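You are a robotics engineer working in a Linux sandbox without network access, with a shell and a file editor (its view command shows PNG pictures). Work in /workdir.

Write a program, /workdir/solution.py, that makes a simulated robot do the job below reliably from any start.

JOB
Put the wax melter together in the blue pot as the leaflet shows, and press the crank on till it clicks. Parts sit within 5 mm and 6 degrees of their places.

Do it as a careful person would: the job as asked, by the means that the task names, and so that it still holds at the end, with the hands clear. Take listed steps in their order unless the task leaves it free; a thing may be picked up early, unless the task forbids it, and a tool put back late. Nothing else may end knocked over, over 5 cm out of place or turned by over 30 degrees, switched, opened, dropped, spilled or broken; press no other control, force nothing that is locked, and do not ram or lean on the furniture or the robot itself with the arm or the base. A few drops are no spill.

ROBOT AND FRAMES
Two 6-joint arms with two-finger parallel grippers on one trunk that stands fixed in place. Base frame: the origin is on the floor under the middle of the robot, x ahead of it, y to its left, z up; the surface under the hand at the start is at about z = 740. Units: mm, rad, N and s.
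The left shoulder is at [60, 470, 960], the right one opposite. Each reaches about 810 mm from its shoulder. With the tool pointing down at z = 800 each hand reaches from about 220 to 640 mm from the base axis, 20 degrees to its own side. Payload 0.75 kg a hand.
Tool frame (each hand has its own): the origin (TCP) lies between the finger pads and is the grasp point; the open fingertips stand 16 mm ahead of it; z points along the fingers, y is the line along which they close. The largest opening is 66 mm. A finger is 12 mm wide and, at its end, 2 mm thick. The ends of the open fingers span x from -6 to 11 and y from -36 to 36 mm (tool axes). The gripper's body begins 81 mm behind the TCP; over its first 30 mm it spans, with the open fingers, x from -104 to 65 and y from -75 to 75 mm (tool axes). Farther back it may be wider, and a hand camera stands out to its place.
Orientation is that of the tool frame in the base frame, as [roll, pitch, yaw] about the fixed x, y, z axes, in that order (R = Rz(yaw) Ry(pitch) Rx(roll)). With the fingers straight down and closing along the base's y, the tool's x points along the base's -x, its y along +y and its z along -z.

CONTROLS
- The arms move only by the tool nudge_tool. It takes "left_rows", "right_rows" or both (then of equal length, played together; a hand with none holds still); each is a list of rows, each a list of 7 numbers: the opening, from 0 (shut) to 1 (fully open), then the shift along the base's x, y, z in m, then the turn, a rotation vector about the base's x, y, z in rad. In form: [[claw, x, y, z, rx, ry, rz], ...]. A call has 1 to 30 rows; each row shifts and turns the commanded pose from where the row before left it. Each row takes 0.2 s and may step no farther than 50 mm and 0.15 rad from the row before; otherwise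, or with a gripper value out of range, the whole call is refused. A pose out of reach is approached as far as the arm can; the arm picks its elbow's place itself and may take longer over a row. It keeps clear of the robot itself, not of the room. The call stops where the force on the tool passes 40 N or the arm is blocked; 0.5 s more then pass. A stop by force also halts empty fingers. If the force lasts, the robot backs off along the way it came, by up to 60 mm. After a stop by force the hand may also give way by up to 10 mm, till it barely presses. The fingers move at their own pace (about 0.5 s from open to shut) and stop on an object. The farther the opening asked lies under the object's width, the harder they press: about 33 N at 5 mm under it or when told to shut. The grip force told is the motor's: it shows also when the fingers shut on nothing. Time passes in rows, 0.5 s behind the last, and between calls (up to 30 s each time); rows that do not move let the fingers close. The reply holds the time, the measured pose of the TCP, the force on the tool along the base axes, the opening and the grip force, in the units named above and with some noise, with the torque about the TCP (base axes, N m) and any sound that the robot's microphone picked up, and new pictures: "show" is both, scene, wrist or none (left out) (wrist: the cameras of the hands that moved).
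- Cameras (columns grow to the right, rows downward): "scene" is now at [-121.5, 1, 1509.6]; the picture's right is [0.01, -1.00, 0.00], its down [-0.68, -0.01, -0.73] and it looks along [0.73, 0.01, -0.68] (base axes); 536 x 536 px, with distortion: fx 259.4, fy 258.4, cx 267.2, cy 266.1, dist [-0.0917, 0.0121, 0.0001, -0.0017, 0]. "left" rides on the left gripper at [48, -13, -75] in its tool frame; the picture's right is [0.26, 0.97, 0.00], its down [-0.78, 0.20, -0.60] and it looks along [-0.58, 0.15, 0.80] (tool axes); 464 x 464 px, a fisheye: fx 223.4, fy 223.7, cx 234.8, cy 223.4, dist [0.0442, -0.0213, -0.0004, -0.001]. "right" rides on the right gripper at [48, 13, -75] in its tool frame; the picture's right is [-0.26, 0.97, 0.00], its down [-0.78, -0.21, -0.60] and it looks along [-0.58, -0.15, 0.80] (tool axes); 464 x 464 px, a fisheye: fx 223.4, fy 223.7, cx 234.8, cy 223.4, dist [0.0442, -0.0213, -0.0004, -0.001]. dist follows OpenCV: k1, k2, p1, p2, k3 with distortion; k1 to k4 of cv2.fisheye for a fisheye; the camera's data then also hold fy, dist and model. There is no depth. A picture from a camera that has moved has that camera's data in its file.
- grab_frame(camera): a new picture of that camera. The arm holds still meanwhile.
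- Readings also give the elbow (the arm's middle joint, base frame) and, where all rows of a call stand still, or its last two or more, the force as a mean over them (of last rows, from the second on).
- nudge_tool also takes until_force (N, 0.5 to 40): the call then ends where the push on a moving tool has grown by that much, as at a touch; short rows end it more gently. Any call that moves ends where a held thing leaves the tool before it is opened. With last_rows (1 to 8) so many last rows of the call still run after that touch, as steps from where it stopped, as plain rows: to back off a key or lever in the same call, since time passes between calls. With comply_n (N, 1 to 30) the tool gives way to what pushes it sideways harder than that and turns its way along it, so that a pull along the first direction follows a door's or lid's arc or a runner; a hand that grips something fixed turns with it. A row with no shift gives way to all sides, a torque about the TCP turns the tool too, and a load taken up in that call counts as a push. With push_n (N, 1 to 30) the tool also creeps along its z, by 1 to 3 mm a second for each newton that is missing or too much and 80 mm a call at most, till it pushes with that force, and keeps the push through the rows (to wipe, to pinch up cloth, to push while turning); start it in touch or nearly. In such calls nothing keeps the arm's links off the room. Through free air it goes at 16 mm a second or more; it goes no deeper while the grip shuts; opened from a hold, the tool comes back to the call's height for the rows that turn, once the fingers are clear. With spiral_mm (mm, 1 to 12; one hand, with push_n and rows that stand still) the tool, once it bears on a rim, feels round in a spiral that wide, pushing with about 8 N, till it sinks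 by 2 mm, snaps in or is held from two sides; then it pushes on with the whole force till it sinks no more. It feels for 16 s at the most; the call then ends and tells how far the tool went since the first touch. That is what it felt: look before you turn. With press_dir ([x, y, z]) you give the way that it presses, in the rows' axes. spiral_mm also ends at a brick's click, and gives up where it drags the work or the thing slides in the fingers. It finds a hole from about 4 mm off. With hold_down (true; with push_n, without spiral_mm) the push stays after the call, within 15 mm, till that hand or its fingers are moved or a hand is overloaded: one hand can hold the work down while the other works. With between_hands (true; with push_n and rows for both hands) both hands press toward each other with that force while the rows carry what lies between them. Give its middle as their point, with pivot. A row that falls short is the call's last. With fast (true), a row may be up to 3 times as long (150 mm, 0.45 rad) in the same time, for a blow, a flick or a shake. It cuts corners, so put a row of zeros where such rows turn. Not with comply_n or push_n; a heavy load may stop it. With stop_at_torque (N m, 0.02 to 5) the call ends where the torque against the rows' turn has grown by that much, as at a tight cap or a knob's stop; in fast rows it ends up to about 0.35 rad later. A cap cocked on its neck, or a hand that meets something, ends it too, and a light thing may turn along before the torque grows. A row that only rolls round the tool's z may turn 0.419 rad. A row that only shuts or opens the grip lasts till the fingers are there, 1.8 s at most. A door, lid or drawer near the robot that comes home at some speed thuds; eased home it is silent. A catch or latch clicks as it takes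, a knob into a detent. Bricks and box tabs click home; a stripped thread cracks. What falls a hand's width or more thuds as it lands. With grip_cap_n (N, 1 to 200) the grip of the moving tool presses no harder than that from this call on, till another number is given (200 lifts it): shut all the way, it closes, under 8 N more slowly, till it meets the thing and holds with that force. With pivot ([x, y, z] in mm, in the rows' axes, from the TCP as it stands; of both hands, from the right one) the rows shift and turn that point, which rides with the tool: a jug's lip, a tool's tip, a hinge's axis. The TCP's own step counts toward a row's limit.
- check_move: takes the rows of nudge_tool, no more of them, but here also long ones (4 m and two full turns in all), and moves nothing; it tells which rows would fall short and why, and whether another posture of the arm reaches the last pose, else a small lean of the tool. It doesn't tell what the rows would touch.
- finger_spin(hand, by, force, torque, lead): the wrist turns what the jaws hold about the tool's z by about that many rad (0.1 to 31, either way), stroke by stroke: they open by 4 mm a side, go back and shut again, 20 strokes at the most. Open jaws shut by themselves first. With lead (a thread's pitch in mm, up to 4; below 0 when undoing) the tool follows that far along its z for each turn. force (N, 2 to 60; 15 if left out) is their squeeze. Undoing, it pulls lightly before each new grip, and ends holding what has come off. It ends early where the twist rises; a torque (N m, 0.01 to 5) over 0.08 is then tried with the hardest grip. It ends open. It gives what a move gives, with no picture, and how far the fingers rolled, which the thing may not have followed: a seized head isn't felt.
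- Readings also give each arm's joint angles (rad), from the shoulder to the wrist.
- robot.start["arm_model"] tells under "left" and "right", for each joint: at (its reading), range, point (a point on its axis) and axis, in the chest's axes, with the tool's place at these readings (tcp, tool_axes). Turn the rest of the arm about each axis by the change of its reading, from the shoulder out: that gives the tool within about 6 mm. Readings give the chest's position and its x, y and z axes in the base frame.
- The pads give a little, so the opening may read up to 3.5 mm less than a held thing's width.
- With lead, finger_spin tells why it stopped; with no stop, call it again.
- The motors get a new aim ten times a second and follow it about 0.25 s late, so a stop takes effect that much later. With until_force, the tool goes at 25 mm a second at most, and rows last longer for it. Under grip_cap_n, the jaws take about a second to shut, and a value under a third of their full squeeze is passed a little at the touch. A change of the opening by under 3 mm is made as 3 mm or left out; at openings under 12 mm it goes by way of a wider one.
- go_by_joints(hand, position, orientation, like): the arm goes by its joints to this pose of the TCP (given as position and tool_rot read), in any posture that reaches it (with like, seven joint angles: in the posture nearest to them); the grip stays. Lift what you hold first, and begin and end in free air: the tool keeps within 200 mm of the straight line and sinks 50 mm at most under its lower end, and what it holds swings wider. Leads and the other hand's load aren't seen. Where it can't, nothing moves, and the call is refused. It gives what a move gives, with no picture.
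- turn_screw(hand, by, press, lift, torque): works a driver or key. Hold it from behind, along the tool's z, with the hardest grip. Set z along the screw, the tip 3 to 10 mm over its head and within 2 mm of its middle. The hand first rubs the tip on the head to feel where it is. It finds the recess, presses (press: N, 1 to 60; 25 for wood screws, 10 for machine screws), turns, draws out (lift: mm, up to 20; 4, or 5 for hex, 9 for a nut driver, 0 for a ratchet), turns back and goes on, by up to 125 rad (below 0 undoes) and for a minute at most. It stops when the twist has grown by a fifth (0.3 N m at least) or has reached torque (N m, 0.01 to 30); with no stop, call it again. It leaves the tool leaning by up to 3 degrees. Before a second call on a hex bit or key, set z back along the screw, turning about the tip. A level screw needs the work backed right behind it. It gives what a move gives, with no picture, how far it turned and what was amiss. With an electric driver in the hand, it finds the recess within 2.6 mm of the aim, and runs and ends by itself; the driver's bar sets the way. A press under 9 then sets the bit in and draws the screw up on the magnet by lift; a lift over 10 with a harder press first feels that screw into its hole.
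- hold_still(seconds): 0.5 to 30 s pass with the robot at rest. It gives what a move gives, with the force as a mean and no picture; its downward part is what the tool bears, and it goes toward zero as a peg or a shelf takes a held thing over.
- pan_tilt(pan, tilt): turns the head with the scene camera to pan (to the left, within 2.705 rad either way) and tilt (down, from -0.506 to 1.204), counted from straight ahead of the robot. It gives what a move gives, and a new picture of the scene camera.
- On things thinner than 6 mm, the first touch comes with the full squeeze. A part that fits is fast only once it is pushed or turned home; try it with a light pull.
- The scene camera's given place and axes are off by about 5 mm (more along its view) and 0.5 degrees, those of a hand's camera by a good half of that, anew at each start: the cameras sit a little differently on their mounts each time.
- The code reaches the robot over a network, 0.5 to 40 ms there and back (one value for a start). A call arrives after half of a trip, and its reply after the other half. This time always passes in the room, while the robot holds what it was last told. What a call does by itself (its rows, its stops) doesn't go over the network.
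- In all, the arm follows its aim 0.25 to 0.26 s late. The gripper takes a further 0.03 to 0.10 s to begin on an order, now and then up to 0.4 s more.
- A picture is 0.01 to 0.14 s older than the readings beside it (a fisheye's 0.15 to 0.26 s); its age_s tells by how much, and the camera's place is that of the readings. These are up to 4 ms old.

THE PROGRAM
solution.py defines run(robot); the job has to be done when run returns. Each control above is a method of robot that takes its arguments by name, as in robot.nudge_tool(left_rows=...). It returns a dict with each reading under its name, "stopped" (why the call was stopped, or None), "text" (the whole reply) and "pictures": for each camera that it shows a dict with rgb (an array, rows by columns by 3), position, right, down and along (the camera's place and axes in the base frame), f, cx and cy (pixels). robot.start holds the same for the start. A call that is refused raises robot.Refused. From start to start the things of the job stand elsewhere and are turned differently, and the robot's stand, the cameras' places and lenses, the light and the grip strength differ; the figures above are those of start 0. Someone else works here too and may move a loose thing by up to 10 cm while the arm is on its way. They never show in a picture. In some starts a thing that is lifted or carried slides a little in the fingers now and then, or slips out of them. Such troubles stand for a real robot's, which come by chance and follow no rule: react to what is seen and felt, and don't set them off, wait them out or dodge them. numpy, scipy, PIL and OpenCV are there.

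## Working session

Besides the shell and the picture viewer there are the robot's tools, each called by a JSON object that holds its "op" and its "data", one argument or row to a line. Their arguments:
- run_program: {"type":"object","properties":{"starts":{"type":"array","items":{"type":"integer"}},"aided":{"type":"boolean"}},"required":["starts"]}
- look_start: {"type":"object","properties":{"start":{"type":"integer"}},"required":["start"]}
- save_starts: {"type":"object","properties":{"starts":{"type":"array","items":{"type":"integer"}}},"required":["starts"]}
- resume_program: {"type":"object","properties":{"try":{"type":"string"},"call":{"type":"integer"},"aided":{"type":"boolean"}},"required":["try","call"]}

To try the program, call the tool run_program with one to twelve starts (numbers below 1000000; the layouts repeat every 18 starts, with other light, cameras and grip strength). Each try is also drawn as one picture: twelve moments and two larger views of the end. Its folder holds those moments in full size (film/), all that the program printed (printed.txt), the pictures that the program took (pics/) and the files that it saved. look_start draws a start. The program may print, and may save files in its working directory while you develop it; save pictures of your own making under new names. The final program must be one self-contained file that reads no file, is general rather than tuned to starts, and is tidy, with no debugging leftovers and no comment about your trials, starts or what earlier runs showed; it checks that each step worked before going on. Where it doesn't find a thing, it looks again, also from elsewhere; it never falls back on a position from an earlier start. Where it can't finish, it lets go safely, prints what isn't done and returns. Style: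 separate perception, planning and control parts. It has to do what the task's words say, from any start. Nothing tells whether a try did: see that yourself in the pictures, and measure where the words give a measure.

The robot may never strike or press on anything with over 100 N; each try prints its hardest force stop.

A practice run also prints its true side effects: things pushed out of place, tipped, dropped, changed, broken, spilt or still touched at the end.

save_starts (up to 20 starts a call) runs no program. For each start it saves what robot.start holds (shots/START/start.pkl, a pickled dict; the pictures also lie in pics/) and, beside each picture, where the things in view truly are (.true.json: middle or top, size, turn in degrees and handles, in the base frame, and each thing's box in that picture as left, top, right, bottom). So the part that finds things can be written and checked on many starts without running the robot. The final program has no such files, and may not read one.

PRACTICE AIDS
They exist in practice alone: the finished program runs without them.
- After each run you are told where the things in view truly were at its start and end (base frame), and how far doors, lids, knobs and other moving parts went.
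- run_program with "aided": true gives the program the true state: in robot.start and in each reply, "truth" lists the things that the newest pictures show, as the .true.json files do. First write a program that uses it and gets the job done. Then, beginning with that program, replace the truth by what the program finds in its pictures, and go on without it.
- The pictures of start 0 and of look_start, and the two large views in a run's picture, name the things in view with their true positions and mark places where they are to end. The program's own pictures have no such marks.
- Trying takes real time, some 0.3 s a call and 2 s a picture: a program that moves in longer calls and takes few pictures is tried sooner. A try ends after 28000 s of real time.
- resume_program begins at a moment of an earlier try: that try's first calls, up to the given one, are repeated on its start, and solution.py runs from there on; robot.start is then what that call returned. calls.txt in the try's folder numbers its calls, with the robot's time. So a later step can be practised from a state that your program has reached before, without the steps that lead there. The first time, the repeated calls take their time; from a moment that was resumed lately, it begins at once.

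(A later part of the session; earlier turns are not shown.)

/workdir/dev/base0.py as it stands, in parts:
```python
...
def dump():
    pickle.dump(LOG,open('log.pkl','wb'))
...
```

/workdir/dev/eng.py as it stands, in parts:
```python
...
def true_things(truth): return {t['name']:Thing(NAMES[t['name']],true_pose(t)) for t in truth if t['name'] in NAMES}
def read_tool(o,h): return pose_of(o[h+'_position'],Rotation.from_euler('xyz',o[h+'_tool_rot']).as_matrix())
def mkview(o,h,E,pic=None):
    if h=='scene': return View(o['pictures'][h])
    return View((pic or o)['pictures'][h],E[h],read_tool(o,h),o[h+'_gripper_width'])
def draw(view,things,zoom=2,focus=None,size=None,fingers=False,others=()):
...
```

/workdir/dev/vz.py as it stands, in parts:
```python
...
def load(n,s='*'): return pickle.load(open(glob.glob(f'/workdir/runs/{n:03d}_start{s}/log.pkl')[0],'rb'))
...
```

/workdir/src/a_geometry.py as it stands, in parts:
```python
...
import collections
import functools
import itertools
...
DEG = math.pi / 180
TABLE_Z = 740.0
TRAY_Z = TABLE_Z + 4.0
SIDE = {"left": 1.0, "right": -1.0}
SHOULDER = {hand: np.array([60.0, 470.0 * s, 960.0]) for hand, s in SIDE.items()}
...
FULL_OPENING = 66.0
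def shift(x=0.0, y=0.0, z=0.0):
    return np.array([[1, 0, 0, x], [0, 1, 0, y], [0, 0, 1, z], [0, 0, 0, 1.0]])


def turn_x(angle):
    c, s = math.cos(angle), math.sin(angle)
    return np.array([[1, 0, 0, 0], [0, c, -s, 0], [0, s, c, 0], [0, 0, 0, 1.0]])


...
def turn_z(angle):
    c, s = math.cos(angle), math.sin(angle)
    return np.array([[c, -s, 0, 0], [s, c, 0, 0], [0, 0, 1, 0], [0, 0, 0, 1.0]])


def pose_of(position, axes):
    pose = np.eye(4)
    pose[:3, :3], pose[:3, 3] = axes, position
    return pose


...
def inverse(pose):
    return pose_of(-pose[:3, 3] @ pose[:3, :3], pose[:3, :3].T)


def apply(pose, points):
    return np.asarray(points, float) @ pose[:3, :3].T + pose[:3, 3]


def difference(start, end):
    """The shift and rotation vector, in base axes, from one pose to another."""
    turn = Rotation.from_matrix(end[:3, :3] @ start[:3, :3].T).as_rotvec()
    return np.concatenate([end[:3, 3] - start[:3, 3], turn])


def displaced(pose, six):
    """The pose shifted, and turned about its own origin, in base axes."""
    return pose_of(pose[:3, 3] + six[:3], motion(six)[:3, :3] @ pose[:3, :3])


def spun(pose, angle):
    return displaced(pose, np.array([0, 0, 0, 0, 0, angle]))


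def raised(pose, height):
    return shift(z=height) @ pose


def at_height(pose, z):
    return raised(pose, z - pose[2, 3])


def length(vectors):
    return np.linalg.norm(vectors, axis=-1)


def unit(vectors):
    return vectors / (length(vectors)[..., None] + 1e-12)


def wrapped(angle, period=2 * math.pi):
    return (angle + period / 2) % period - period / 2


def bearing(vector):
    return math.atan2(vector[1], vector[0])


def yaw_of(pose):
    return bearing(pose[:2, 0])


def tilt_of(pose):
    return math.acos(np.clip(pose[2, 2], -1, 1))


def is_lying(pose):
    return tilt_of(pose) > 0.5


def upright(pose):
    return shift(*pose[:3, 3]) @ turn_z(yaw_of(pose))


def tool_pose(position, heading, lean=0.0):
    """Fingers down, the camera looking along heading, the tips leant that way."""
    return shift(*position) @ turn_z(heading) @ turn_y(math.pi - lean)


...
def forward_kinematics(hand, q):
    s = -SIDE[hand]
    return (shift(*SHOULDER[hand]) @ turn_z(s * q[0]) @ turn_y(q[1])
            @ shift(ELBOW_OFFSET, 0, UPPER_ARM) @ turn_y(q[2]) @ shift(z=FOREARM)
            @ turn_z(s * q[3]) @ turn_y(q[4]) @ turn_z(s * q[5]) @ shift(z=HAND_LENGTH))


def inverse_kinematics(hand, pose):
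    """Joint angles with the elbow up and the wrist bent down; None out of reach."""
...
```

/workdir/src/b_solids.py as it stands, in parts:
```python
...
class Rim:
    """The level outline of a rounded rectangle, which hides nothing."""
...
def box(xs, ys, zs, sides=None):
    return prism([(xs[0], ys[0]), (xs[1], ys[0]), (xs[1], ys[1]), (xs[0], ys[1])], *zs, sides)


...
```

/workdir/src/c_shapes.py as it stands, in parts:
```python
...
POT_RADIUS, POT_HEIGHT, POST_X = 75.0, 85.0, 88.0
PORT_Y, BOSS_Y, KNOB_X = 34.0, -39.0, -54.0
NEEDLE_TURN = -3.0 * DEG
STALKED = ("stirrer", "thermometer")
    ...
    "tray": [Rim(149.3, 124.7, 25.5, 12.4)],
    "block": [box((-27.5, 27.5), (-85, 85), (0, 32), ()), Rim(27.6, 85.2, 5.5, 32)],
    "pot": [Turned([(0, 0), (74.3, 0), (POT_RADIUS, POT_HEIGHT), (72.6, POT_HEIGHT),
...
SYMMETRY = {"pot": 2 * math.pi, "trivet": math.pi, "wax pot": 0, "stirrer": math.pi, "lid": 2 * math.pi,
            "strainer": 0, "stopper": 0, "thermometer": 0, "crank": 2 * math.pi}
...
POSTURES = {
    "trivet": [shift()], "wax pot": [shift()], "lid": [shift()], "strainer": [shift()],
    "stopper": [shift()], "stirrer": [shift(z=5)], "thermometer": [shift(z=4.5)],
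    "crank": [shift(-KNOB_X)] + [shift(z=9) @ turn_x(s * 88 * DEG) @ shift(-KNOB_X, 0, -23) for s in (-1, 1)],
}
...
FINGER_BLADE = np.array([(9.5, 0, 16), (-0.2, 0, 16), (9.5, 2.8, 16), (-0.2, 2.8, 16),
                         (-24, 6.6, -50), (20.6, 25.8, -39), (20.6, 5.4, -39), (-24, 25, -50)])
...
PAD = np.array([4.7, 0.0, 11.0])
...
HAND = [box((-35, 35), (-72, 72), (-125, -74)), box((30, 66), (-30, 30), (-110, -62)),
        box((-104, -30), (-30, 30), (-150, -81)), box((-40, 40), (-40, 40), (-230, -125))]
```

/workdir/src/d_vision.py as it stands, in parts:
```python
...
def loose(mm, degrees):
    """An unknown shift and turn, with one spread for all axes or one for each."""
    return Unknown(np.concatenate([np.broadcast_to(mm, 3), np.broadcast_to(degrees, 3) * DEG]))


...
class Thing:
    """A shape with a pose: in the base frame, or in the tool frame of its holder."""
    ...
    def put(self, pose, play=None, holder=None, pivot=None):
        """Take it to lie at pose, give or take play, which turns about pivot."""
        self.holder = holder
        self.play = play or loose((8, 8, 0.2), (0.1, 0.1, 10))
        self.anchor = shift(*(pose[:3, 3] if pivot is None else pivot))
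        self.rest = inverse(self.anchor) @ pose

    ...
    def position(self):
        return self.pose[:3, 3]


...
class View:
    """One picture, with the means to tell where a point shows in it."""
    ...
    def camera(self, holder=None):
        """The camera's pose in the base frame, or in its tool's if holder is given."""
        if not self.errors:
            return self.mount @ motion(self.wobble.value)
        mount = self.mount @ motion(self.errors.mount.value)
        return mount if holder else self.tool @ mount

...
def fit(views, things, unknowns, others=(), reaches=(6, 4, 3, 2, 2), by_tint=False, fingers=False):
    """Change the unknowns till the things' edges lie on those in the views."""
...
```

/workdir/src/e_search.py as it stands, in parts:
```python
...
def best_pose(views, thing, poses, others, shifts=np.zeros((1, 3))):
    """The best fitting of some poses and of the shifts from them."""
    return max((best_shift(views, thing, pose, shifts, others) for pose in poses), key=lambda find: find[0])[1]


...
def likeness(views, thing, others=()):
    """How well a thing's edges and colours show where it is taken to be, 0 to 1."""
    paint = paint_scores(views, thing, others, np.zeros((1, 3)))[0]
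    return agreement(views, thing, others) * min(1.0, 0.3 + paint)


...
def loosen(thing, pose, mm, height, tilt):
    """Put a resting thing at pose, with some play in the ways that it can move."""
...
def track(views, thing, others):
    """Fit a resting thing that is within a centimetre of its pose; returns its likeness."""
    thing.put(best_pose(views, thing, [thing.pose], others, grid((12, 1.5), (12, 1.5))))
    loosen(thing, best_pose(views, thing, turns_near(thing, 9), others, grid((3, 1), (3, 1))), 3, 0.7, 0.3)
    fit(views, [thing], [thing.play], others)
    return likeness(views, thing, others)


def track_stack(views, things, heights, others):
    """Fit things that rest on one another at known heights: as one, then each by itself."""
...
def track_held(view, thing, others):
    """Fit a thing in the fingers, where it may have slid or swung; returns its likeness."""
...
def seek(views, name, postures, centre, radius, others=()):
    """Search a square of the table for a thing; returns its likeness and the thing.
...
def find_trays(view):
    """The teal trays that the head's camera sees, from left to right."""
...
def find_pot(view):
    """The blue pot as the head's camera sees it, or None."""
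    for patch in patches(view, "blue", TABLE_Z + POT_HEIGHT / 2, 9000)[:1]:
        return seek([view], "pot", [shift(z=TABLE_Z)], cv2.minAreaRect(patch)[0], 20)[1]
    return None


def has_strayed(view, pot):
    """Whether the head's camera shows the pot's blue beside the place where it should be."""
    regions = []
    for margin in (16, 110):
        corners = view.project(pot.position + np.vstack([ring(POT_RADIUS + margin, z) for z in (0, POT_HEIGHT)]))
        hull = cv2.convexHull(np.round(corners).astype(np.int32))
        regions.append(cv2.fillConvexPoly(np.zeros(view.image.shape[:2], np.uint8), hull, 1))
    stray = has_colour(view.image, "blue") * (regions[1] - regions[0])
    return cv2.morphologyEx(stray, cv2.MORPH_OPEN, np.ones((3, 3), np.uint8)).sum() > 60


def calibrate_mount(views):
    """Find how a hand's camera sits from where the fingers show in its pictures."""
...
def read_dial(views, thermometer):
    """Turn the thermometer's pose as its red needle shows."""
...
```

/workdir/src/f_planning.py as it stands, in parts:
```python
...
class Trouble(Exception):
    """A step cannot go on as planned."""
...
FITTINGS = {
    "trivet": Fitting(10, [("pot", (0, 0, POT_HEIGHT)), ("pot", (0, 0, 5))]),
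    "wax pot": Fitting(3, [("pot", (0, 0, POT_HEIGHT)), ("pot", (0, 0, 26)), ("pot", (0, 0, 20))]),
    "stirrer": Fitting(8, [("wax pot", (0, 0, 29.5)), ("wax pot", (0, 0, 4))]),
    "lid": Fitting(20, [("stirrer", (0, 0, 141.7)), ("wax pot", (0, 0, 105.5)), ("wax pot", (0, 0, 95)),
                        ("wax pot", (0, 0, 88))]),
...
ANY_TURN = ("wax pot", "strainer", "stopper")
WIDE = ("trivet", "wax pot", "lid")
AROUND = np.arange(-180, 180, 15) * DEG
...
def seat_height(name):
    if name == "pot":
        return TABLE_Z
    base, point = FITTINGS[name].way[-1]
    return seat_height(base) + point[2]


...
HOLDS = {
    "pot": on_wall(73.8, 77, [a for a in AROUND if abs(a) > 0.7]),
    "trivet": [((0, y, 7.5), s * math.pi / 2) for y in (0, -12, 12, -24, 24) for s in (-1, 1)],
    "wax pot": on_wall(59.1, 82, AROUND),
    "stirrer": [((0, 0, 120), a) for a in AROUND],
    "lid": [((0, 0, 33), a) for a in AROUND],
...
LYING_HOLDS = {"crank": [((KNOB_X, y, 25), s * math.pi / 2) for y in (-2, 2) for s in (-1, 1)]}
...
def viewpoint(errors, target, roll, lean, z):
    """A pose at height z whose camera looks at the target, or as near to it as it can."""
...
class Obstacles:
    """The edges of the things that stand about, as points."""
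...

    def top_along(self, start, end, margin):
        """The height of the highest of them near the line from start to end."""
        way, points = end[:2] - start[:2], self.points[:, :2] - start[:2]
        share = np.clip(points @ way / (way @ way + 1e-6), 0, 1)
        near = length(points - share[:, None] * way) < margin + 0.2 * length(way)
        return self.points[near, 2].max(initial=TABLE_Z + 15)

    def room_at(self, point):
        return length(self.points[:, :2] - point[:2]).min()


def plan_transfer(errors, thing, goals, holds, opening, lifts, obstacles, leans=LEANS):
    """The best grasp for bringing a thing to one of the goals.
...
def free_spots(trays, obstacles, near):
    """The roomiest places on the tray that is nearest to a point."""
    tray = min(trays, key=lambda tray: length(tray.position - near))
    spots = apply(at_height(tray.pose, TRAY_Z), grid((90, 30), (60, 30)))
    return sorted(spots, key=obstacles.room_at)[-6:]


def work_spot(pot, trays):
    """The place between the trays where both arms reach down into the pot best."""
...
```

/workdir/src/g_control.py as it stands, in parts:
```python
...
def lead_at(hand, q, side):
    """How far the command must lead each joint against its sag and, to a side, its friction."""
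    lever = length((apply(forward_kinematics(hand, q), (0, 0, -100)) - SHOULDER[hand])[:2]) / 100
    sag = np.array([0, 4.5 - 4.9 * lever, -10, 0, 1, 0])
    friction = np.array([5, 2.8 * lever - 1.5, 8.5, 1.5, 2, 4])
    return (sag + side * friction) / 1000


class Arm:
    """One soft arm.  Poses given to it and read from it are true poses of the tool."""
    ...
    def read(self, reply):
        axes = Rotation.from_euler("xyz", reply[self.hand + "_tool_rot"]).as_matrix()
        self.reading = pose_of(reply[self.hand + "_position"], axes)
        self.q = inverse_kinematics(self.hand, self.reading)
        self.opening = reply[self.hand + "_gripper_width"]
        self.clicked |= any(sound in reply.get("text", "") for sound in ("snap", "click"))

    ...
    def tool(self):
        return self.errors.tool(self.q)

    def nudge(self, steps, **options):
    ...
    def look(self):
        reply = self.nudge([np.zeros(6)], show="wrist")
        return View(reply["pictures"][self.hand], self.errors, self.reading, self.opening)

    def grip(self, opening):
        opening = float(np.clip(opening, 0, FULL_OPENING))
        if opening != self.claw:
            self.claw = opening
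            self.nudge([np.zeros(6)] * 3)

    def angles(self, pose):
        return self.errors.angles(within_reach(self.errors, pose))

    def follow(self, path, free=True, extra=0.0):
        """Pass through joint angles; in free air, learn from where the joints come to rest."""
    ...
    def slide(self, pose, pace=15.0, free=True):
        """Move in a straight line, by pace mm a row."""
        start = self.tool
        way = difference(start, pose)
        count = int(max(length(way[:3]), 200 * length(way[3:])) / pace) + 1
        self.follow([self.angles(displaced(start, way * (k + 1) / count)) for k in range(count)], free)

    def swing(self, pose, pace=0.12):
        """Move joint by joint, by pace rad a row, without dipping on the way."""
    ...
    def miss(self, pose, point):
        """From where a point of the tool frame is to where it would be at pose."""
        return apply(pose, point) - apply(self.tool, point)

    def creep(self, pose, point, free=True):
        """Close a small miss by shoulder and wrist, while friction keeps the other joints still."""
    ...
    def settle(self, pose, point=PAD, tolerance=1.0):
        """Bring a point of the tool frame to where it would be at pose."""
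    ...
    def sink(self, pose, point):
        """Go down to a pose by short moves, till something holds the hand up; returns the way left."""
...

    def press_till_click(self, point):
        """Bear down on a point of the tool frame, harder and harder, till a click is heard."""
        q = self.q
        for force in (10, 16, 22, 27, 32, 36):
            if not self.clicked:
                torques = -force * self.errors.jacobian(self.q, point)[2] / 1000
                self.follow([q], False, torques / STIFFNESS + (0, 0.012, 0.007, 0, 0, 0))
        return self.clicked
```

```bash
cd /workdir && python3 - <<'EOF'
def sub(f,a,b,n=1):
    s=open(f).read(); assert a in s,(f,a); open(f,'w').write(s.replace(a,b,n))
s=open('src/f_planning.py').read()
a=s.index('    def top_along'); b=s.index('    def room_at')
s=s[:a]+'''    def clear_height(self, start, end, load=None):
        """The height of the tool at which the hand and its load pass over them between two poses."""
        way, points = end[:2, 3] - start[:2, 3], self.points[:, :2] - start[:2, 3]
        share = np.clip(points @ way / (way @ way + 1e-6), 0, 1)
        aside = length(points - share[:, None] * way) - 15 - 0.7 * length(way) * share * (1 - share)
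        corners = np.vstack([HAND_CORNERS] + ([apply(load.pose, load.points[::5])] if load else []))
        corners = np.vstack([corners @ pose[:3, :3].T for pose in (start, end)])
        tops = [self.points[aside < radius, 2].max(initial=TRAY_Z) for radius in length(corners[:, :2])]
        return (tops - corners[:, 2]).max() + 18

'''+s[b:]
open('src/f_planning.py','w').write(s)
sub('src/c_shapes.py','''box((-40, 40), (-40, 40), (-230, -125))]
''','''box((-40, 40), (-40, 40), (-230, -125))]
HAND_CORNERS = np.vstack([solid.corners for solid in HAND]
                         + [(FINGER_BLADE + (0, FULL_OPENING / 2, 0)) * (1, s, 1) for s in (-1, 1)])
''')
sub('src/g_control.py','''    def press_till_click''','''    def enter(self, pose, point):
        """Feel a held thing into the narrow place that it meets at pose; tells whether it is in."""
        if self.miss(pose, point)[2] < -26 and self.sink(raised(pose, 14), point) > 7:
            return False
        for _ in range(2):
            self.settle(raised(pose, 4), point)
            for depth in (1, 7, 8):
                self.creep(raised(pose, -depth), point, free=False)
                if self.miss(pose, point)[2] > 3.5:
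                    return True
        return False

    def press_till_click''')
EOF
cat > src/h_job.py <<'EOF'
# =============================================================================
# The job
# =============================================================================

# Pan and tilt of the head for an overview, and those to try next.
HEAD_AIMS = ((0, 0.92), (0, 0.7), (0.3, 0.92), (-0.3, 0.92))
# Roll, lean, height and shift along x of the views that calibrate an arm.
CALIBRATION_VIEWS = ((0, -15, 1020, 0), (0, -30, 950, -40), (70, -25, 960, 0), (140, -30, 970, 40),
                     (80, 0, 940, 0), (0, 15, 940, 90), (-80, 0, 940, 0), (-140, -30, 970, -40),
                     (-70, -25, 960, 40))
# The tray on which each part is sought first.
TRAY_PARTS = {"left": ("wax pot", "trivet", "strainer", "stopper"),
              "right": ("lid", "stirrer", "thermometer", "crank")}
# Shifts and turns of the aim for a part that will not go in.
PROBES = [(0, 0, 0), (0, 0, 0), (2, 1, 1.5), (-2, -1, -1.5), (-1, 2, -1), (1, -2, 1)]
SEEN = 0.35  # the least likeness of a thing that is there


class Job:
    def __init__(self, robot):
        self.robot = robot
        self.arms = {hand: Arm(robot, hand) for hand in SIDE}
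        self.things, self.trays = {}, []
        self.built, self.lost = ["pot"], set()
        self.taken_from = None

    def everything(self, *but):
        return [thing for thing in [*self.things.values(), *self.trays] if thing.name not in but]

    def stack(self):
        return [self.things[name] for name in self.built]

    def held(self, arm):
        return next((thing for thing in self.things.values() if thing.holder == arm.hand), None)

    def lose(self, name, message):
        self.lost.add(name)
        raise Trouble(f"the {name} {message}")

    # ---- moving about

    def travel(self, arm, pose):
        """Go up, over whatever stands in the way, and down to a pose."""
        z = Obstacles(self.everything()).clear_height(arm.tool, pose, self.held(arm))
        if arm.tool[2, 3] < z - 6:
            arm.slide(at_height(arm.tool, z), 20)
        arm.swing(at_height(pose, max(z, pose[2, 3])), 0.09 if self.held(arm) else 0.12)
        if pose[2, 3] < z - 6:
            arm.slide(pose)

    def park(self, arm):
        pose = tool_pose((330, 470 * SIDE[arm.hand], 1080), 0)
        if length(arm.miss(pose, PAD)) > 40:
            self.travel(arm, pose) if self.things else arm.swing(pose)

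    def use(self, hand):
        for arm in self.arms.values():
            if arm.hand != hand:
                self.park(arm)
        return self.arms[hand]

    # ---- looking

    def views_over(self, arm, pose):
        """Two views from above a pose, with the hand turned as it is there."""
        views, obstacles = [], Obstacles(self.everything())
        spots = [displaced(pose, np.pad(s * 36 * unit(pose[:2, 1]), (0, 4))) for s in (-1, 1)]
        z = obstacles.clear_height(*spots) + 8
        for spot in sorted(spots, key=lambda spot: length(arm.miss(spot, PAD))):
            self.travel(arm, at_height(spot, z))
            arm.grip(FULL_OPENING)
            views.append(arm.look())
        return views

    def views_toward(self, target, hand=None):
        """Two wide views of a place."""
        hand = hand or min(SIDE, key=lambda hand: length(target - SHOULDER[hand]))
        arm, views = self.use(hand), []
        for roll, lean in ((-45, -10), (40, 0)):
            self.travel(arm, viewpoint(arm.errors, target, roll * DEG, lean * DEG, 965))
            arm.grip(FULL_OPENING)
            views.append(arm.look())
        return views

    def overview(self):
        for arm in self.arms.values():
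            self.park(arm)
        for pan, tilt in HEAD_AIMS:
            view = View(self.robot.pan_tilt(pan=pan, tilt=tilt)["pictures"]["scene"])
            self.trays, pot = find_trays(view), find_pot(view)
            if pot and len(self.trays) == 2:
                self.things["pot"] = pot
                return
        raise Trouble("the pot and the two trays were not found")

    def calibrate(self, hand, tray):
        """Learn an arm's errors from views round its tray, and find the things there and the pot."""
        arm, views = self.use(hand), []
        for roll, lean, z, ahead in CALIBRATION_VIEWS:
            arm.swing(viewpoint(arm.errors, tray.position + (ahead, 0, 6), roll * DEG, lean * DEG, z))
            views.append(arm.look())
        calibrate_mount(views)
        tray.put(tray.pose, loose((10, 10, 0.2), (0.1, 0.1, 2)))
        fit(views, [tray], [arm.errors.joints, tray.play], (), (30, 20, 10, 6, 4), by_tint=True)
        fit(views, [tray], arm.errors.unknowns() + [tray.play], (), (4, 3), fingers=True)
        for name in TRAY_PARTS[hand]:
            if not self.search(views[:8:2], name, tray.position):
                self.lost.add(name)
        place = self.things["pot"].position
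        views += self.views_toward(place + (0, 0, 60), hand)
        self.things["pot"] = seek(views[-2:], "pot", [shift(z=TABLE_Z)], place, 110, self.everything("pot"))[1]
        things = [tray] + [self.things[name] for name in ("pot", *TRAY_PARTS[hand]) if name not in self.lost]
        for thing in things[1:]:
            level = is_lying(thing.pose) or thing.name in STALKED
            z = TABLE_Z if thing.name == "pot" else TRAY_Z
            loosen(thing, thing.pose if level else at_height(upright(thing.pose), z), 8, 0.2, 0.1)
        unknowns = arm.errors.unknowns() + [thing.play for thing in things] + [view.wobble for view in views]
        fit(views, things, unknowns, (), (4, 3, 2), fingers=True)
        if all(self.things.get(name) in things for name in STALKED):
            self.things["block"] = find_block(views, *map(self.things.get, STALKED), self.everything())
            things.append(self.things["block"])
        return things

    def survey(self):
        """Find all things, and turn both arms' maps about the shoulders till they agree on the pot."""
        self.overview()
        maps = [self.calibrate(hand, tray) for hand, tray in zip(SIDE, self.trays)]
        left, right = (things[1].position for things in maps)
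        if length(right - left) < 30:
            tangents = [SIDE[hand] * np.cross((0, 0, 1), right - SHOULDER[hand])[:2] for hand in SIDE]
            for hand, things, angle in zip(SIDE, maps, np.linalg.solve(np.transpose(tangents), (right - left)[:2])):
                self.arms[hand].errors.joints.value[0] -= SIDE[hand] * angle
                for thing in things:
                    thing.put(shift(*SHOULDER[hand]) @ turn_z(angle) @ shift(*-SHOULDER[hand]) @ thing.pose)

    def search(self, views, name, place):
        """Seek a loose part round a place; tells whether it was found."""
        postures = [raised(posture, TRAY_Z) for posture in POSTURES[name]]
        score, thing = seek(views, name, postures, place, 140, self.everything(name))
        if score > SEEN:
            self.things[name] = thing
            self.lost.discard(name)
            if name == "thermometer":
                read_dial(views, thing)
        return score > SEEN

    def find_part(self, name):
        places = [self.things[name].position] if name in self.things else []
        for place in places + [thing.position for thing in (*self.trays, self.things["pot"])]:
            place = np.append(place[:2], TRAY_Z)
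            if self.search(self.views_toward(place), name, place):
                return
        raise Trouble(f"the {name} is nowhere to be seen")

    def find_stack(self):
        """Find the pot, with all that is in it, after it has been moved."""
        top = self.things[[name for name in self.built if name in ("pot", "wax pot", "lid")][-1]]
        views = self.views_toward(np.append(top.position[:2], TABLE_Z + 60))
        score, found = seek(views, top.name, [shift(z=seat_height(top.name))], top.position, 120,
                            self.everything(*self.built))
        if score < SEEN:
            raise Trouble("the pot is nowhere to be seen")
        self.move_stack(found.pose @ inverse(top.pose))
        if top.name == "wax pot":
            pot = self.things["pot"]
            turns = [spun(pot.pose, angle) for angle in np.arange(0, 360, 2) * DEG]
            self.move_stack(best_pose(views, Thing("pot", pot.pose), turns, self.everything("pot")) @ inverse(pot.pose))
        self.lost.discard("pot")
        self.measure_stack(views)

    def move_stack(self, move):
        for thing in self.stack():
            thing.put(move @ thing.pose)

    def measure_stack(self, views):
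        track_stack(views, self.stack(), map(seat_height, self.built), self.everything())
        wide = [thing for thing in self.stack() if thing.name in ("pot", "wax pot", "lid")]
        if max(likeness(views, thing, self.everything()) for thing in wide) < SEEN:
            self.lose("pot", "is no longer where it was")

    def measure_held(self, arm, thing):
        view = arm.look()
        if track_held(view, thing, self.everything()) < SEEN / 2:
            raise Trouble(f"the {thing.name} does not lie right in the fingers")
        if thing.name == "thermometer":
            read_dial([view], thing)
        return view

    # ---- handling

    def way_in(self, name, turn=0.0):
        """The poses that a part passes on its way in, and last its seat."""
        axis = self.things["wax pot" if "wax pot" in self.built else "pot"].position
        yaw = bearing(apply(self.things["pot"].pose, (POST_X, 0, 0)) - axis) + turn
        return [shift(*apply(self.things[base].pose, point)) @ turn_z(yaw) for base, point in FITTINGS[name].way]

    def plan(self, thing, goals, holds, width, lifts):
        obstacles = Obstacles(self.everything(thing.name))
        plans = {hand: plan_transfer(arm.errors, thing, goals, holds, width + 20, lifts, obstacles)
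                 for hand, arm in self.arms.items()}
        hand = min(plans, key=lambda hand: plans[hand].cost)
        if plans[hand].cost > 20:
            raise Trouble(f"no arm can move the {thing.name} to its place")
        return self.use(hand), plans[hand]

    def pick(self, arm, thing, grasp, width):
        """Look at a thing from near by, and close the fingers on it."""
        views, before = self.views_over(arm, thing.pose @ grasp), thing.pose
        if thing.name in self.built:
            self.measure_stack(views)
        elif track(views, thing, self.everything()) < SEEN:
            self.lose(thing.name, "is no longer where it was")
        if thing.name == "thermometer":
            read_dial(views, thing)
        if length(difference(before, thing.pose)[3:]) > 0.3:
            raise Trouble(f"the {thing.name} has turned")
        pose = thing.pose @ grasp
        arm.grip(width + 20)
        arm.slide(at_height(pose, arm.tool[2, 3]))
        arm.slide(raised(pose, 14), 10)
        arm.settle(pose, PAD, 1.2)
        arm.grip(0)
        if not width - 3.5 < arm.opening < width + 4 or arm.opening < 0.8:
            raise Trouble(f"the fingers have not closed on the {thing.name}")
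        self.taken_from = thing.pose
        thing.put(inverse(arm.tool) @ thing.pose, holder=arm.hand)

    def lower(self, arm, thing, way):
        """Lower a held thing through a list of its poses; tells whether it has come to the last."""
        foot, grasp = thing.position, inverse(thing.pose)
        arm.clicked = False
        if not all(arm.enter(gate @ grasp, foot) for gate in way[:-1]):
            return False
        seated = arm.sink(raised(way[-1] @ grasp, -3), foot) < 7
        return arm.press_till_click(foot) if thing.name == "crank" and len(way) > 1 else seated

    def let_go(self, arm):
        """Stop pressing, open the fingers a little and draw them up."""
        thing = self.held(arm)
        if thing:
            thing.put(arm.tool @ thing.pose)
        arm.follow([arm.q])
        arm.grip(arm.opening + 14)
        arm.slide(raised(arm.tool, 40), 10)

    def set_down(self, arm, thing, pose):
        way = [at_height(pose, TRAY_Z + BLOCK_HEIGHT), pose] if thing.name in STALKED else [pose]
        self.travel(arm, raised(way[0] @ inverse(thing.pose), 14))
        self.lower(arm, thing, way)
        self.let_go(arm)

    def drag(self, thing, goal, width):
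        """Slide or turn a thing to a goal on the surface that it stands on."""
        arm, plan = self.plan(thing, [goal], HOLDS[thing.name], width, (30, 30))
        move = goal @ inverse(thing.pose)
        self.pick(arm, thing, plan.grasp, width)
        pose = move @ arm.tool
        arm.slide(raised(pose, 1), 10, free=False)
        arm.settle(pose, PAD, 5)
        self.let_go(arm)

    def recover(self):
        """After trouble, put back what is held and bring the hands up."""
        for arm in self.arms.values():
            thing = self.held(arm)
            if thing and thing.name not in self.built and arm.still_holds():
                with contextlib.suppress(Trouble):
                    self.set_down(arm, thing, self.taken_from)
            if self.held(arm):
                self.lost.add("pot" if thing.name in self.built else thing.name)
            if self.held(arm) or arm.claw == 0:
                self.let_go(arm)

    # ---- the steps

    def draw_pot_near(self):
        spot = work_spot(self.things["pot"], self.trays)
        for _ in range(3):
            pot = self.things["pot"]
            if length((pot.position - spot)[:2]) < 20:
                return
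            self.drag(pot, pose_of(spot, pot.pose[:3, :3]), 3)
            self.find_stack()
        raise Trouble("the pot does not follow the hand")

    def stand_up(self, thing):
        spots = free_spots(self.trays, Obstacles(self.everything(thing.name)), thing.position)
        goals = [shift(*spot) @ turn_z(yaw) @ shift(*-thing.middle[:2]) for spot in spots for yaw in AROUND[::2]]
        arm, plan = self.plan(thing, goals, LYING_HOLDS[thing.name], 16, (50, 50))
        self.pick(arm, thing, plan.grasp, 16)
        arm.slide(raised(arm.tool, 40), 10)
        self.travel(arm, raised(plan.goal @ inverse(thing.pose), 30))
        self.measure_held(arm, thing)
        self.set_down(arm, thing, plan.goal)

    def put_in(self, name):
        thing, width = self.things[name], FITTINGS[name].width
        if is_lying(thing.pose):
            self.stand_up(thing)
        way = self.way_in(name)
        turns = AROUND if name in ANY_TURN else np.arange(0, 6, SYMMETRY[name] or 7)
        arm, plan = self.plan(thing, [way[-1] @ turn_z(turn) for turn in turns], HOLDS[name], width,
                              (40, way[0][2, 3] - way[-1][2, 3] + 12))
        turn = yaw_of(plan.goal) - yaw_of(way[-1])
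        if name in WIDE:
            self.measure_stack(self.views_over(arm, plan.goal @ plan.grasp))
        self.pick(arm, thing, plan.grasp, width)
        arm.slide(raised(arm.tool, 36), 9)
        for x, y, degrees in PROBES:
            self.travel(arm, raised(self.way_in(name, turn)[0] @ inverse(thing.pose), 18))
            view = self.measure_held(arm, thing)
            if name not in WIDE:
                self.measure_stack([view])
            elif has_strayed(View(self.robot.grab_frame(camera="scene")["pictures"]["scene"]), self.things["pot"]):
                self.lose("pot", "has been moved")
            if self.lower(arm, thing, [shift(x, y) @ pose for pose in self.way_in(name, turn + degrees * DEG)]):
                self.let_go(arm)
                self.built.append(name)
                return arm
        raise Trouble(f"the {name} does not go in")

    def check(self, arm, name):
        """Make sure that the newest part sits in its place; returns how far it is turned from it."""
        thing = self.things[name]
        views = self.views_over(arm, arm.tool)
        self.measure_stack(views)
        if name == "thermometer":
            read_dial(views, thing)
        seat = self.way_in(name)[-1]
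        if likeness(views, thing, self.everything()) < SEEN or length(thing.position - seat[:3, 3]) > 5:
            self.built.remove(name)
            self.lose(name, "does not sit in its place")
        period = SYMMETRY[name] or 2 * math.pi
        return 0 if name in ANY_TURN else wrapped(yaw_of(thing.pose) - yaw_of(seat), period)

    def install(self, name):
        if name in self.lost:
            self.find_part(name)
        arm = self.put_in(name)
        for _ in range(3):
            error = self.check(arm, name)
            if abs(error) < 3 * DEG:
                return
            self.drag(self.things[name], spun(self.things[name].pose, -error), FITTINGS[name].width)

    def persist(self, step, *arguments):
        """Do a step, starting it again after trouble."""
        for tries_left in range(4, -1, -1):
            try:
                if "pot" in self.lost:
                    self.find_stack()
                return step(*arguments)
            except Trouble as trouble:
                print("Trouble:", trouble)
                self.recover()
                if not tries_left:
                    raise

    def work(self):
        self.survey()
        self.persist(self.draw_pot_near)
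        for name in FITTINGS:
            self.persist(self.install, name)

    def withdraw(self):
        for arm in self.arms.values():
            self.park(arm)


EOF
cat > src/z_run.py <<'EOF'
def run(robot):
    job = Job(robot)
    try:
        job.work()
    except (Trouble, robot.Refused) as trouble:
        print(f"Stopped, as {trouble}. Not put in:", ", ".join(n for n in FITTINGS if n not in job.built) or "nothing")
    job.withdraw()
EOF
python3 - <<'EOF'
def sub(f,a,b,n=1):
    s=open(f).read(); assert a in s,(f,a); open(f,'w').write(s.replace(a,b,n))
sub('/workdir/src/a_geometry.py','import functools','import contextlib\nimport functools')
sub('/workdir/src/c_shapes.py','NEEDLE_TURN =','BLOCK_HEIGHT = 32.0\nNEEDLE_TURN =')
sub('/workdir/src/c_shapes.py','(0, 32), ()), Rim(27.6, 85.2, 5.5, 32)','(0, BLOCK_HEIGHT), ()), Rim(27.6, 85.2, 5.5, BLOCK_HEIGHT)')
sub('/workdir/src/e_search.py','def has_strayed','''def find_block(views, stirrer, thermometer, others):
    """The wooden block in which these two stand."""
    line = unit((thermometer.position - stirrer.position)[:2])
    block = Thing("block", shift(*(stirrer.position[:2] + 30 * line), TRAY_Z) @ turn_z(bearing(line) + math.pi / 2))
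    fit(views, [block], [block.play], others)
    return block


def has_strayed''')
sub('/workdir/src/g_control.py','''    def angles(self, pose):''','''    def still_holds(self):
        self.nudge([np.zeros(6)] * 3)
        return self.opening > 0.8

    def angles(self, pose):''')
EOF
cat > dev/debug.py <<'EOF'


# ---- development tracing
import pickle, traceback, time, builtins
np.set_printoptions(precision=1, suppress=True, linewidth=220)
LOG = []; SNAP = []; TRUTH = {}; TRACE = []
TN = {'pot':'water pot','lid':'melter lid','strainer':'wax strainer','thermometer':'dial thermometer','block':'stirrer block'}
def fv(v, d=1): return ','.join(f'{x:.{d}f}' for x in v)
def fp(p): return f'({fv(p[:3,3])} y{yaw_of(p)/DEG:.1f} t{tilt_of(p)/DEG:.1f})'
def ft(n):
    t = TRUTH.get(TN.get(n, n))
    if not t: return ''
    y = wrapped(t['yaw']+90,360); o = {'pot': 11, 'lid': 19, 'crank': -26}.get(n, 0) * (t['tilt'] < 30)
    return f" T[{t['centre'][0]-o*math.cos(y*DEG):.1f},{t['centre'][1]-o*math.sin(y*DEG):.1f},{t['foot_top_z'][0]:.0f} y{y:.0f} t{t['tilt']}]"
def say(*a): TRACE.append(' '.join(map(str, (len(LOG)-1, *a))))
def print(*a): say('PRINT', *a); builtins.print(len(LOG)-1, *a)
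class Spy:
    def __init__(s, r): s.r = r; s.start = r.start; s.Refused = r.Refused; s.note('start', {}, r.start)
    def note(s, n, k, o):
        LOG.append((n, k, {**o, 'pictures': {c: {a: b for a, b in p.items() if a != 'rgb'} for c, p in o.get('pictures', {}).items()}}))
        if o.get('pictures'): TRUTH.update({t['name']: t for t in o.get('truth', [])})
        extra = [l for l in o.get('text', '').split('\n') if l and not l.startswith(('clock', 'left_', 'right_', 'chest', 'head pan', 'left joints', 'right joints'))]
        if extra and n == 'nudge_tool': print('!', extra)
    def __getattr__(s, n):
        def f(**k):
            o = getattr(s.r, n)(**k); s.note(n, k, o); return o
        return f
def wrap(cls, name, after=None, before=None):
    old = globals()[name] if cls is None else getattr(cls, name)
    def new(s, *a, **k):
        b = before(s, *a, **k) if before else None
        try: r = old(s, *a, **k)
        except Trouble:
            if name.startswith('measure'): after(s, None, *a, **k)
            raise
        if after: after(s, r, *a, **k)
        return r
    if cls is None: globals()[name] = new
    else: setattr(cls, name, new)
JOB = []
wrap(Job, '__init__', lambda s, r, *a: JOB.append(s))
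def snap(views, tag):
    for v in views: SNAP.append((tag, v.call, v.hand, v.camera(), v.camera(v.hand), [(t.name, t.pose, t.holder) for t in JOB[0].everything()]))
def _look(s, v): v.call = len(LOG) - 1
wrap(Arm, 'look', _look)
def _follow(s, r, path, *a, **k):
    import sys
    who = [sys._getframe(i).f_code.co_name for i in range(2, 6)]; who = '<'.join([w for w in who if w != 'new'][:2])
    o = LOG[-1][2]
    say(f'   . {s.hand[0]} {who} at', fv(s.tool[:3,3]), 'e', fv(s.tool[:3,3]-s.errors.tool(path[-1])[:3,3]), 'eq', fv((s.q-path[-1])*1e3,0), 'bias', fv(s.bias*1e3,0), 'F', fv(o[s.hand+'_ft_force'],0), 'w', s.opening)
wrap(Arm, 'follow', _follow)
wrap(Arm, 'grip', lambda s, r, o, **k: o < 1 and say('grip ->', s.opening, LOG[-1][2][s.hand+'_gripper_force']))
wrap(Arm, 'enter', lambda s, r, pose, point: say('enter', r, 'off', fv(-s.miss(pose, point))))
def see(views, t): say('  see', t.name, f'{likeness(views, t, JOB[0].everything()):.2f}', fp(t.pose) + ft(t.name))
def _stack(s, r, views):
    snap(views, 'stack')
    for t in s.stack():
        if t.name == s.built[-1] or t.name in ('pot', 'wax pot', 'lid'): see(views, t)
wrap(Job, 'measure_stack', _stack)
wrap(None, 'track', lambda views, r, t, o: t in JOB[0].things.values() and (snap(views, 'track'), see(views, t)))
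wrap(None, 'read_dial', lambda views, r, t: say('  dial', fp(views[0].tool @ t.pose if t.holder else t.pose) + ft(t.name)))
wrap(None, 'seek', lambda views, r, n, *a: say('  seek', n, f'{r[0]:.2f}', fp(r[1].pose) + ft(n)))
wrap(Job, 'search', lambda s, r, views, *a: snap(views, 'search'))
def _r0(view, t, o): t._before = t.pose
def _held(view, r, t, o):
    snap([view], 'held'); d = t.pose @ inverse(t._before)
    say('held', t.name, f'{r:.2f}', 'shift', fv(apply(d, PAD)-PAD), 'turn', fv(difference(t._before, t.pose)[3:]/DEG), fp(view.tool @ t.pose) + ft(t.name))
wrap(None, 'track_held', _held, _r0)
wrap(Job, 'survey', lambda s, r: [say('found', n, fp(t.pose) + ft(n)) for n, t in s.things.items()] + [say(h, fv(a.errors.joints.value/DEG), fv(a.errors.flange.value[:3])) for h, a in s.arms.items()])
wrap(Job, 'plan', lambda s, r, t, *a, **k: say('PLAN', t.name, r[0].hand, f'cost {r[1].cost:.1f} lean {180-tilt_of(r[1].grasp)/DEG:.0f} q', fv(r[0].errors.angles(r[1].goal @ r[1].grasp), 2), 'goal', fp(r[1].goal)))
wrap(Job, 'lower', lambda s, r, arm, t, way, *a, **k: (say if r else print)('lowered', t.name, r, 'off', fv(difference(way[-1], arm.tool @ t.pose) / (1,1,1,DEG,DEG,DEG))))
wrap(Job, 'check', lambda s, r, *a: say('CHECK', a[-1], f'{r/DEG:.1f}'))
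_run = run
def run(robot):
    t0 = time.time()
    try: _run(Spy(robot))
    except Exception: print(traceback.format_exc())
    print('clock', LOG[-1][2].get('clock'), 'cpu', round(time.process_time()), 'wall', round(time.time()-t0))
    pickle.dump((LOG, SNAP), open('log.pkl', 'wb'))
    pickle.dump({h: [u.value for u in a.errors.unknowns()] for h, a in JOB[0].arms.items()}, open('errors.pkl', 'wb'))
    open('trace.txt', 'w').write('\n'.join(TRACE) + '\n')
EOF
./build.sh
```

```text
1713 solution.py
```

```bash
cd /workdir/dev && cat > mock.py <<'EOF'
# flow + planning test with stubbed perception
import eng,json
from eng import *
G=eng.__dict__
class Rob:
    class Refused(Exception): pass
    def __init__(s,n):
        s.start=pickle.load(open(f'/workdir/shots/{n}/start.pkl','rb')); s.C={}; s.n=0; s.rows=0; s.pics=0; s.w=dict(left=66,right=66)
        for h in SIDE: s.C[h]=forward_kinematics(h,inverse_kinematics(h,read_tool(s.start,h))-np.array([0,14,6,0,1,0])/1000)
        s.q={h:inverse_kinematics(h,read_tool(s.start,h)) for h in SIDE}
    def nudge_tool(s,show=None,**k):
        o=dict(s.start); s.n+=1; s.pics+=bool(show)
        for h in SIDE:
            for r in k.get(h+'_rows',[]):
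                s.rows+=1; s.C[h]=displaced(s.C[h],np.array(r[1:])*[1000,1000,1000,1,1,1]); s.w[h]=max(r[0]*66,s.width)
                c=inverse_kinematics(h,s.C[h])
                if c is None: print('   OUT OF REACH',s.n); continue
                s.q[h]=np.clip(s.q[h],c-lead_at(h,c,1),c-lead_at(h,c,-1))
                if abs(c[5])>3.05 or c[4]>2.2 or c[1]>1.25 or abs(c[3])>2.5: print('   LIMIT',s.n,c)
            T=forward_kinematics(h,s.q[h]); o[h+'_position']=T[:3,3]; o[h+'_tool_rot']=Rotation.from_matrix(T[:3,:3]).as_euler('xyz'); o[h+'_gripper_width']=s.w[h]
        o['stopped']=None; o['text']='snap'; return o
    def grab_frame(s,**k): s.pics+=1; return s.start
    pan_tilt=grab_frame; width=0
for f in ('track','track_held','likeness'): G[f]=lambda *a:1.0
for f in ('track_stack','read_dial','has_strayed'): G[f]=lambda *a:False
def survey(s):
    for a in s.arms.values(): s.park(a)
    T={}
    for f in glob.glob(f'/workdir/shots/{N}/**/*.true.json',recursive=True):
        d=json.load(open(f)); d=d if isinstance(d,list) else d.get('things',d)
        for t in d: T[t['name']]=t
    for n,t in true_things(T.values()).items():
        if t.name=='tray': s.trays.append(t)
        else: s.things[t.name]=t
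    s.trays.sort(key=lambda t:-t.position[1])
    c=s.things['crank']
    if is_lying(c.pose): c.put(shift(*T['crank']['centre'][:2],753)@turn_z(np.random.RandomState(N).uniform(0,6.28))@turn_x(88*DEG*(1 if N%2 else -1))@shift(26,0,-18))
    s.home=s.things['pot'].pose
Job.survey=survey
Job.find_stack=lambda s: s.views_toward(s.things['pot'].position+(0,0,60))
op=Job.pick
def pick(s,arm,t,g,w): s.robot.width=w; return op(s,arm,t,g,w)
Job.pick=pick
pl=Job.plan
def plan(s,t,*a,**k):
    r=pl(s,t,*a,**k); OUT.append(f'{t.name[:4]} {r[0].hand[0]} {r[1].cost:.1f}/{180-tilt_of(r[1].grasp)/DEG:.0f}'); return r
Job.plan=plan
for N in map(int,sys.argv[1:]):
    r=Rob(N); j=Job(r); OUT=[]; t0=time.time()
    try: j.work(); j.withdraw()
    except Trouble as e: print('TROUBLE',e)
    print(N,r.n,r.rows,r.pics,'%.0fs'%(time.time()-t0),' | '.join(OUT),flush=True)
EOF
(timeout 500 python3 mock.py 0 1 2 3 4 5 6 7 8 > /tmp/m1.txt 2>&1 &  timeout 500 python3 mock.py 9 10 11 12 13 14 15 16 17 > /tmp/m2.txt 2>&1; wait); cat /tmp/m1.txt /tmp/m2.txt | cut -c1-220 | head -60
```

```text
0 302 1491 56 20s pot l 2.7/0 | triv l 1.8/0 | wax  l 2.7/0 | stir r 0.9/0 | lid r 1.1/0 | stra l 3.5/0 | stop l 2.9/0 | ther r 1.2/0 | cran r 7.3/46 | cran r 1.7/0
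1 277 1236 53 20s pot r 2.3/0 | triv l 1.8/0 | wax  l 2.7/0 | stir r 0.9/0 | lid r 1.0/0 | stra l 3.3/0 | stop l 2.5/0 | ther r 1.1/0 | cran r 1.8/0
2 301 1455 56 20s pot r 2.4/0 | triv l 1.7/0 | wax  l 2.7/0 | stir r 0.9/0 | lid r 1.1/0 | stra l 3.6/4 | stop l 2.9/0 | ther r 1.3/0 | cran r 7.1/46 | cran r 1.8/0
3 300 1423 56 19s pot r 2.5/0 | triv l 1.9/0 | wax  l 2.8/0 | stir r 0.9/0 | lid r 1.1/0 | stra l 3.6/4 | stop l 3.1/0 | ther r 2.2/8 | cran r 5.8/42 | cran r 1.7/0
4 297 1340 56 18s pot r 2.6/0 | triv l 1.8/0 | wax  l 2.7/0 | stir r 0.9/0 | lid r 1.0/0 | stra l 3.1/0 | stop l 2.5/0 | ther r 1.1/0 | cran r 6.0/42 | cran r 1.6/0
Trouble: no arm can move the crank to its place
Trouble: no arm can move the crank to its place
Trouble: no arm can move the crank to its place
Trouble: no arm can move the crank to its place
Trouble: no arm can move the crank to its place
TROUBLE no arm can move the crank to its place
5 251 1154 48 30s pot r 2.6/0 | triv l 1.8/0 | wax  l 2.7/0 | stir r 0.8/0 | lid r 1.2/0 | stra l 3.8/4 | stop l 3.4/4 | ther r 2.1/4
6 280 1278 53 15s pot r 2.4/0 | triv l 1.7/0 | wax  l 2.7/0 | stir r 0.9/0 | lid r 1.0/0 | stra l 4.9/12 | stop l 2.6/0 | ther r 1.8/4 | cran r 1.8/0
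7 296 1315 56 23s pot l 2.3/0 | triv l 1.7/0 | wax  l 2.7/0 | stir r 0.9/0 | lid r 1.0/0 | stra l 3.0/0 | stop l 2.4/0 | ther r 1.1/0 | cran r 7.5/42 | cran r 1.7/0
8 276 1268 53 13s pot r 2.5/0 | triv l 2.0/0 | wax  l 2.7/0 | stir r 1.0/0 | lid r 1.2/0 | stra l 5.2/17 | stop l 2.4/0 | ther r 1.3/0 | cran r 1.9/0
9 300 1474 56 14s pot r 3.4/0 | triv l 2.2/0 | wax  l 2.7/0 | stir r 1.3/4 | lid r 1.8/4 | stra l 5.1/23 | stop l 5.4/17 | ther r 1.3/0 | cran r 5.7/42 | cran r 2.2/4
10 281 1368 53 18s pot l 2.7/0 | triv l 1.7/0 | wax  l 2.8/0 | stir r 0.9/0 | lid r 1.2/0 | stra l 3.9/4 | stop l 3.5/4 | ther r 1.5/0 | cran r 2.0/0
Trouble: no arm can move the crank to its place
Trouble: no arm can move the crank to its place
Trouble: no arm can move the crank to its place
Trouble: no arm can move the crank to its place
Trouble: no arm can move the crank to its place
TROUBLE no arm can move the crank to its place
11 255 1187 48 10s pot r 4.7/23 | triv l 2.5/4 | wax  l 2.8/0 | stir r 1.3/0 | lid r 1.7/0 | stra l 4.7/12 | stop l 4.7/12 | ther r 2.8/8
12 301 1310 56 19s pot r 3.9/12 | triv l 2.8/4 | wax  l 2.8/0 | stir r 1.2/4 | lid r 1.5/4 | stra l 3.2/0 | stop l 2.5/0 | ther r 1.2/0 | cran r 9.8/46 | cran r 2.0/4
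13 279 1212 53 18s pot r 2.5/0 | triv l 1.7/0 | wax  l 2.7/0 | stir r 0.9/0 | lid r 1.0/0 | stra l 3.1/0 | stop l 2.4/0 | ther r 1.1/0 | cran r 1.8/0
14 282 1319 53 18s pot r 2.4/0 | triv l 1.7/0 | wax  l 2.7/0 | stir r 0.8/0 | lid r 1.1/0 | stra l 3.4/0 | stop l 2.9/0 | ther r 1.6/0 | cran r 1.9/0
15 279 1184 53 20s pot r 2.2/0 | triv l 1.7/0 | wax  l 2.7/0 | stir r 0.9/0 | lid r 1.0/0 | stra l 3.0/0 | stop l 2.4/0 | ther r 1.1/0 | cran r 1.8/0
16 277 1175 53 23s pot r 2.4/0 | triv l 1.8/0 | wax  l 2.6/0 | stir r 1.1/0 | lid r 1.2/0 | stra l 3.0/0 | stop l 2.2/0 | ther r 1.3/0 | cran r 2.0/0
17 279 1180 53 20s pot r 2.3/0 | triv l 1.6/0 | wax  l 2.6/0 | stir r 1.0/0 | lid r 1.1/0 | stra l 3.4/0 | stop l 2.3/0 | ther r 1.3/0 | cran r 1.9/0
```

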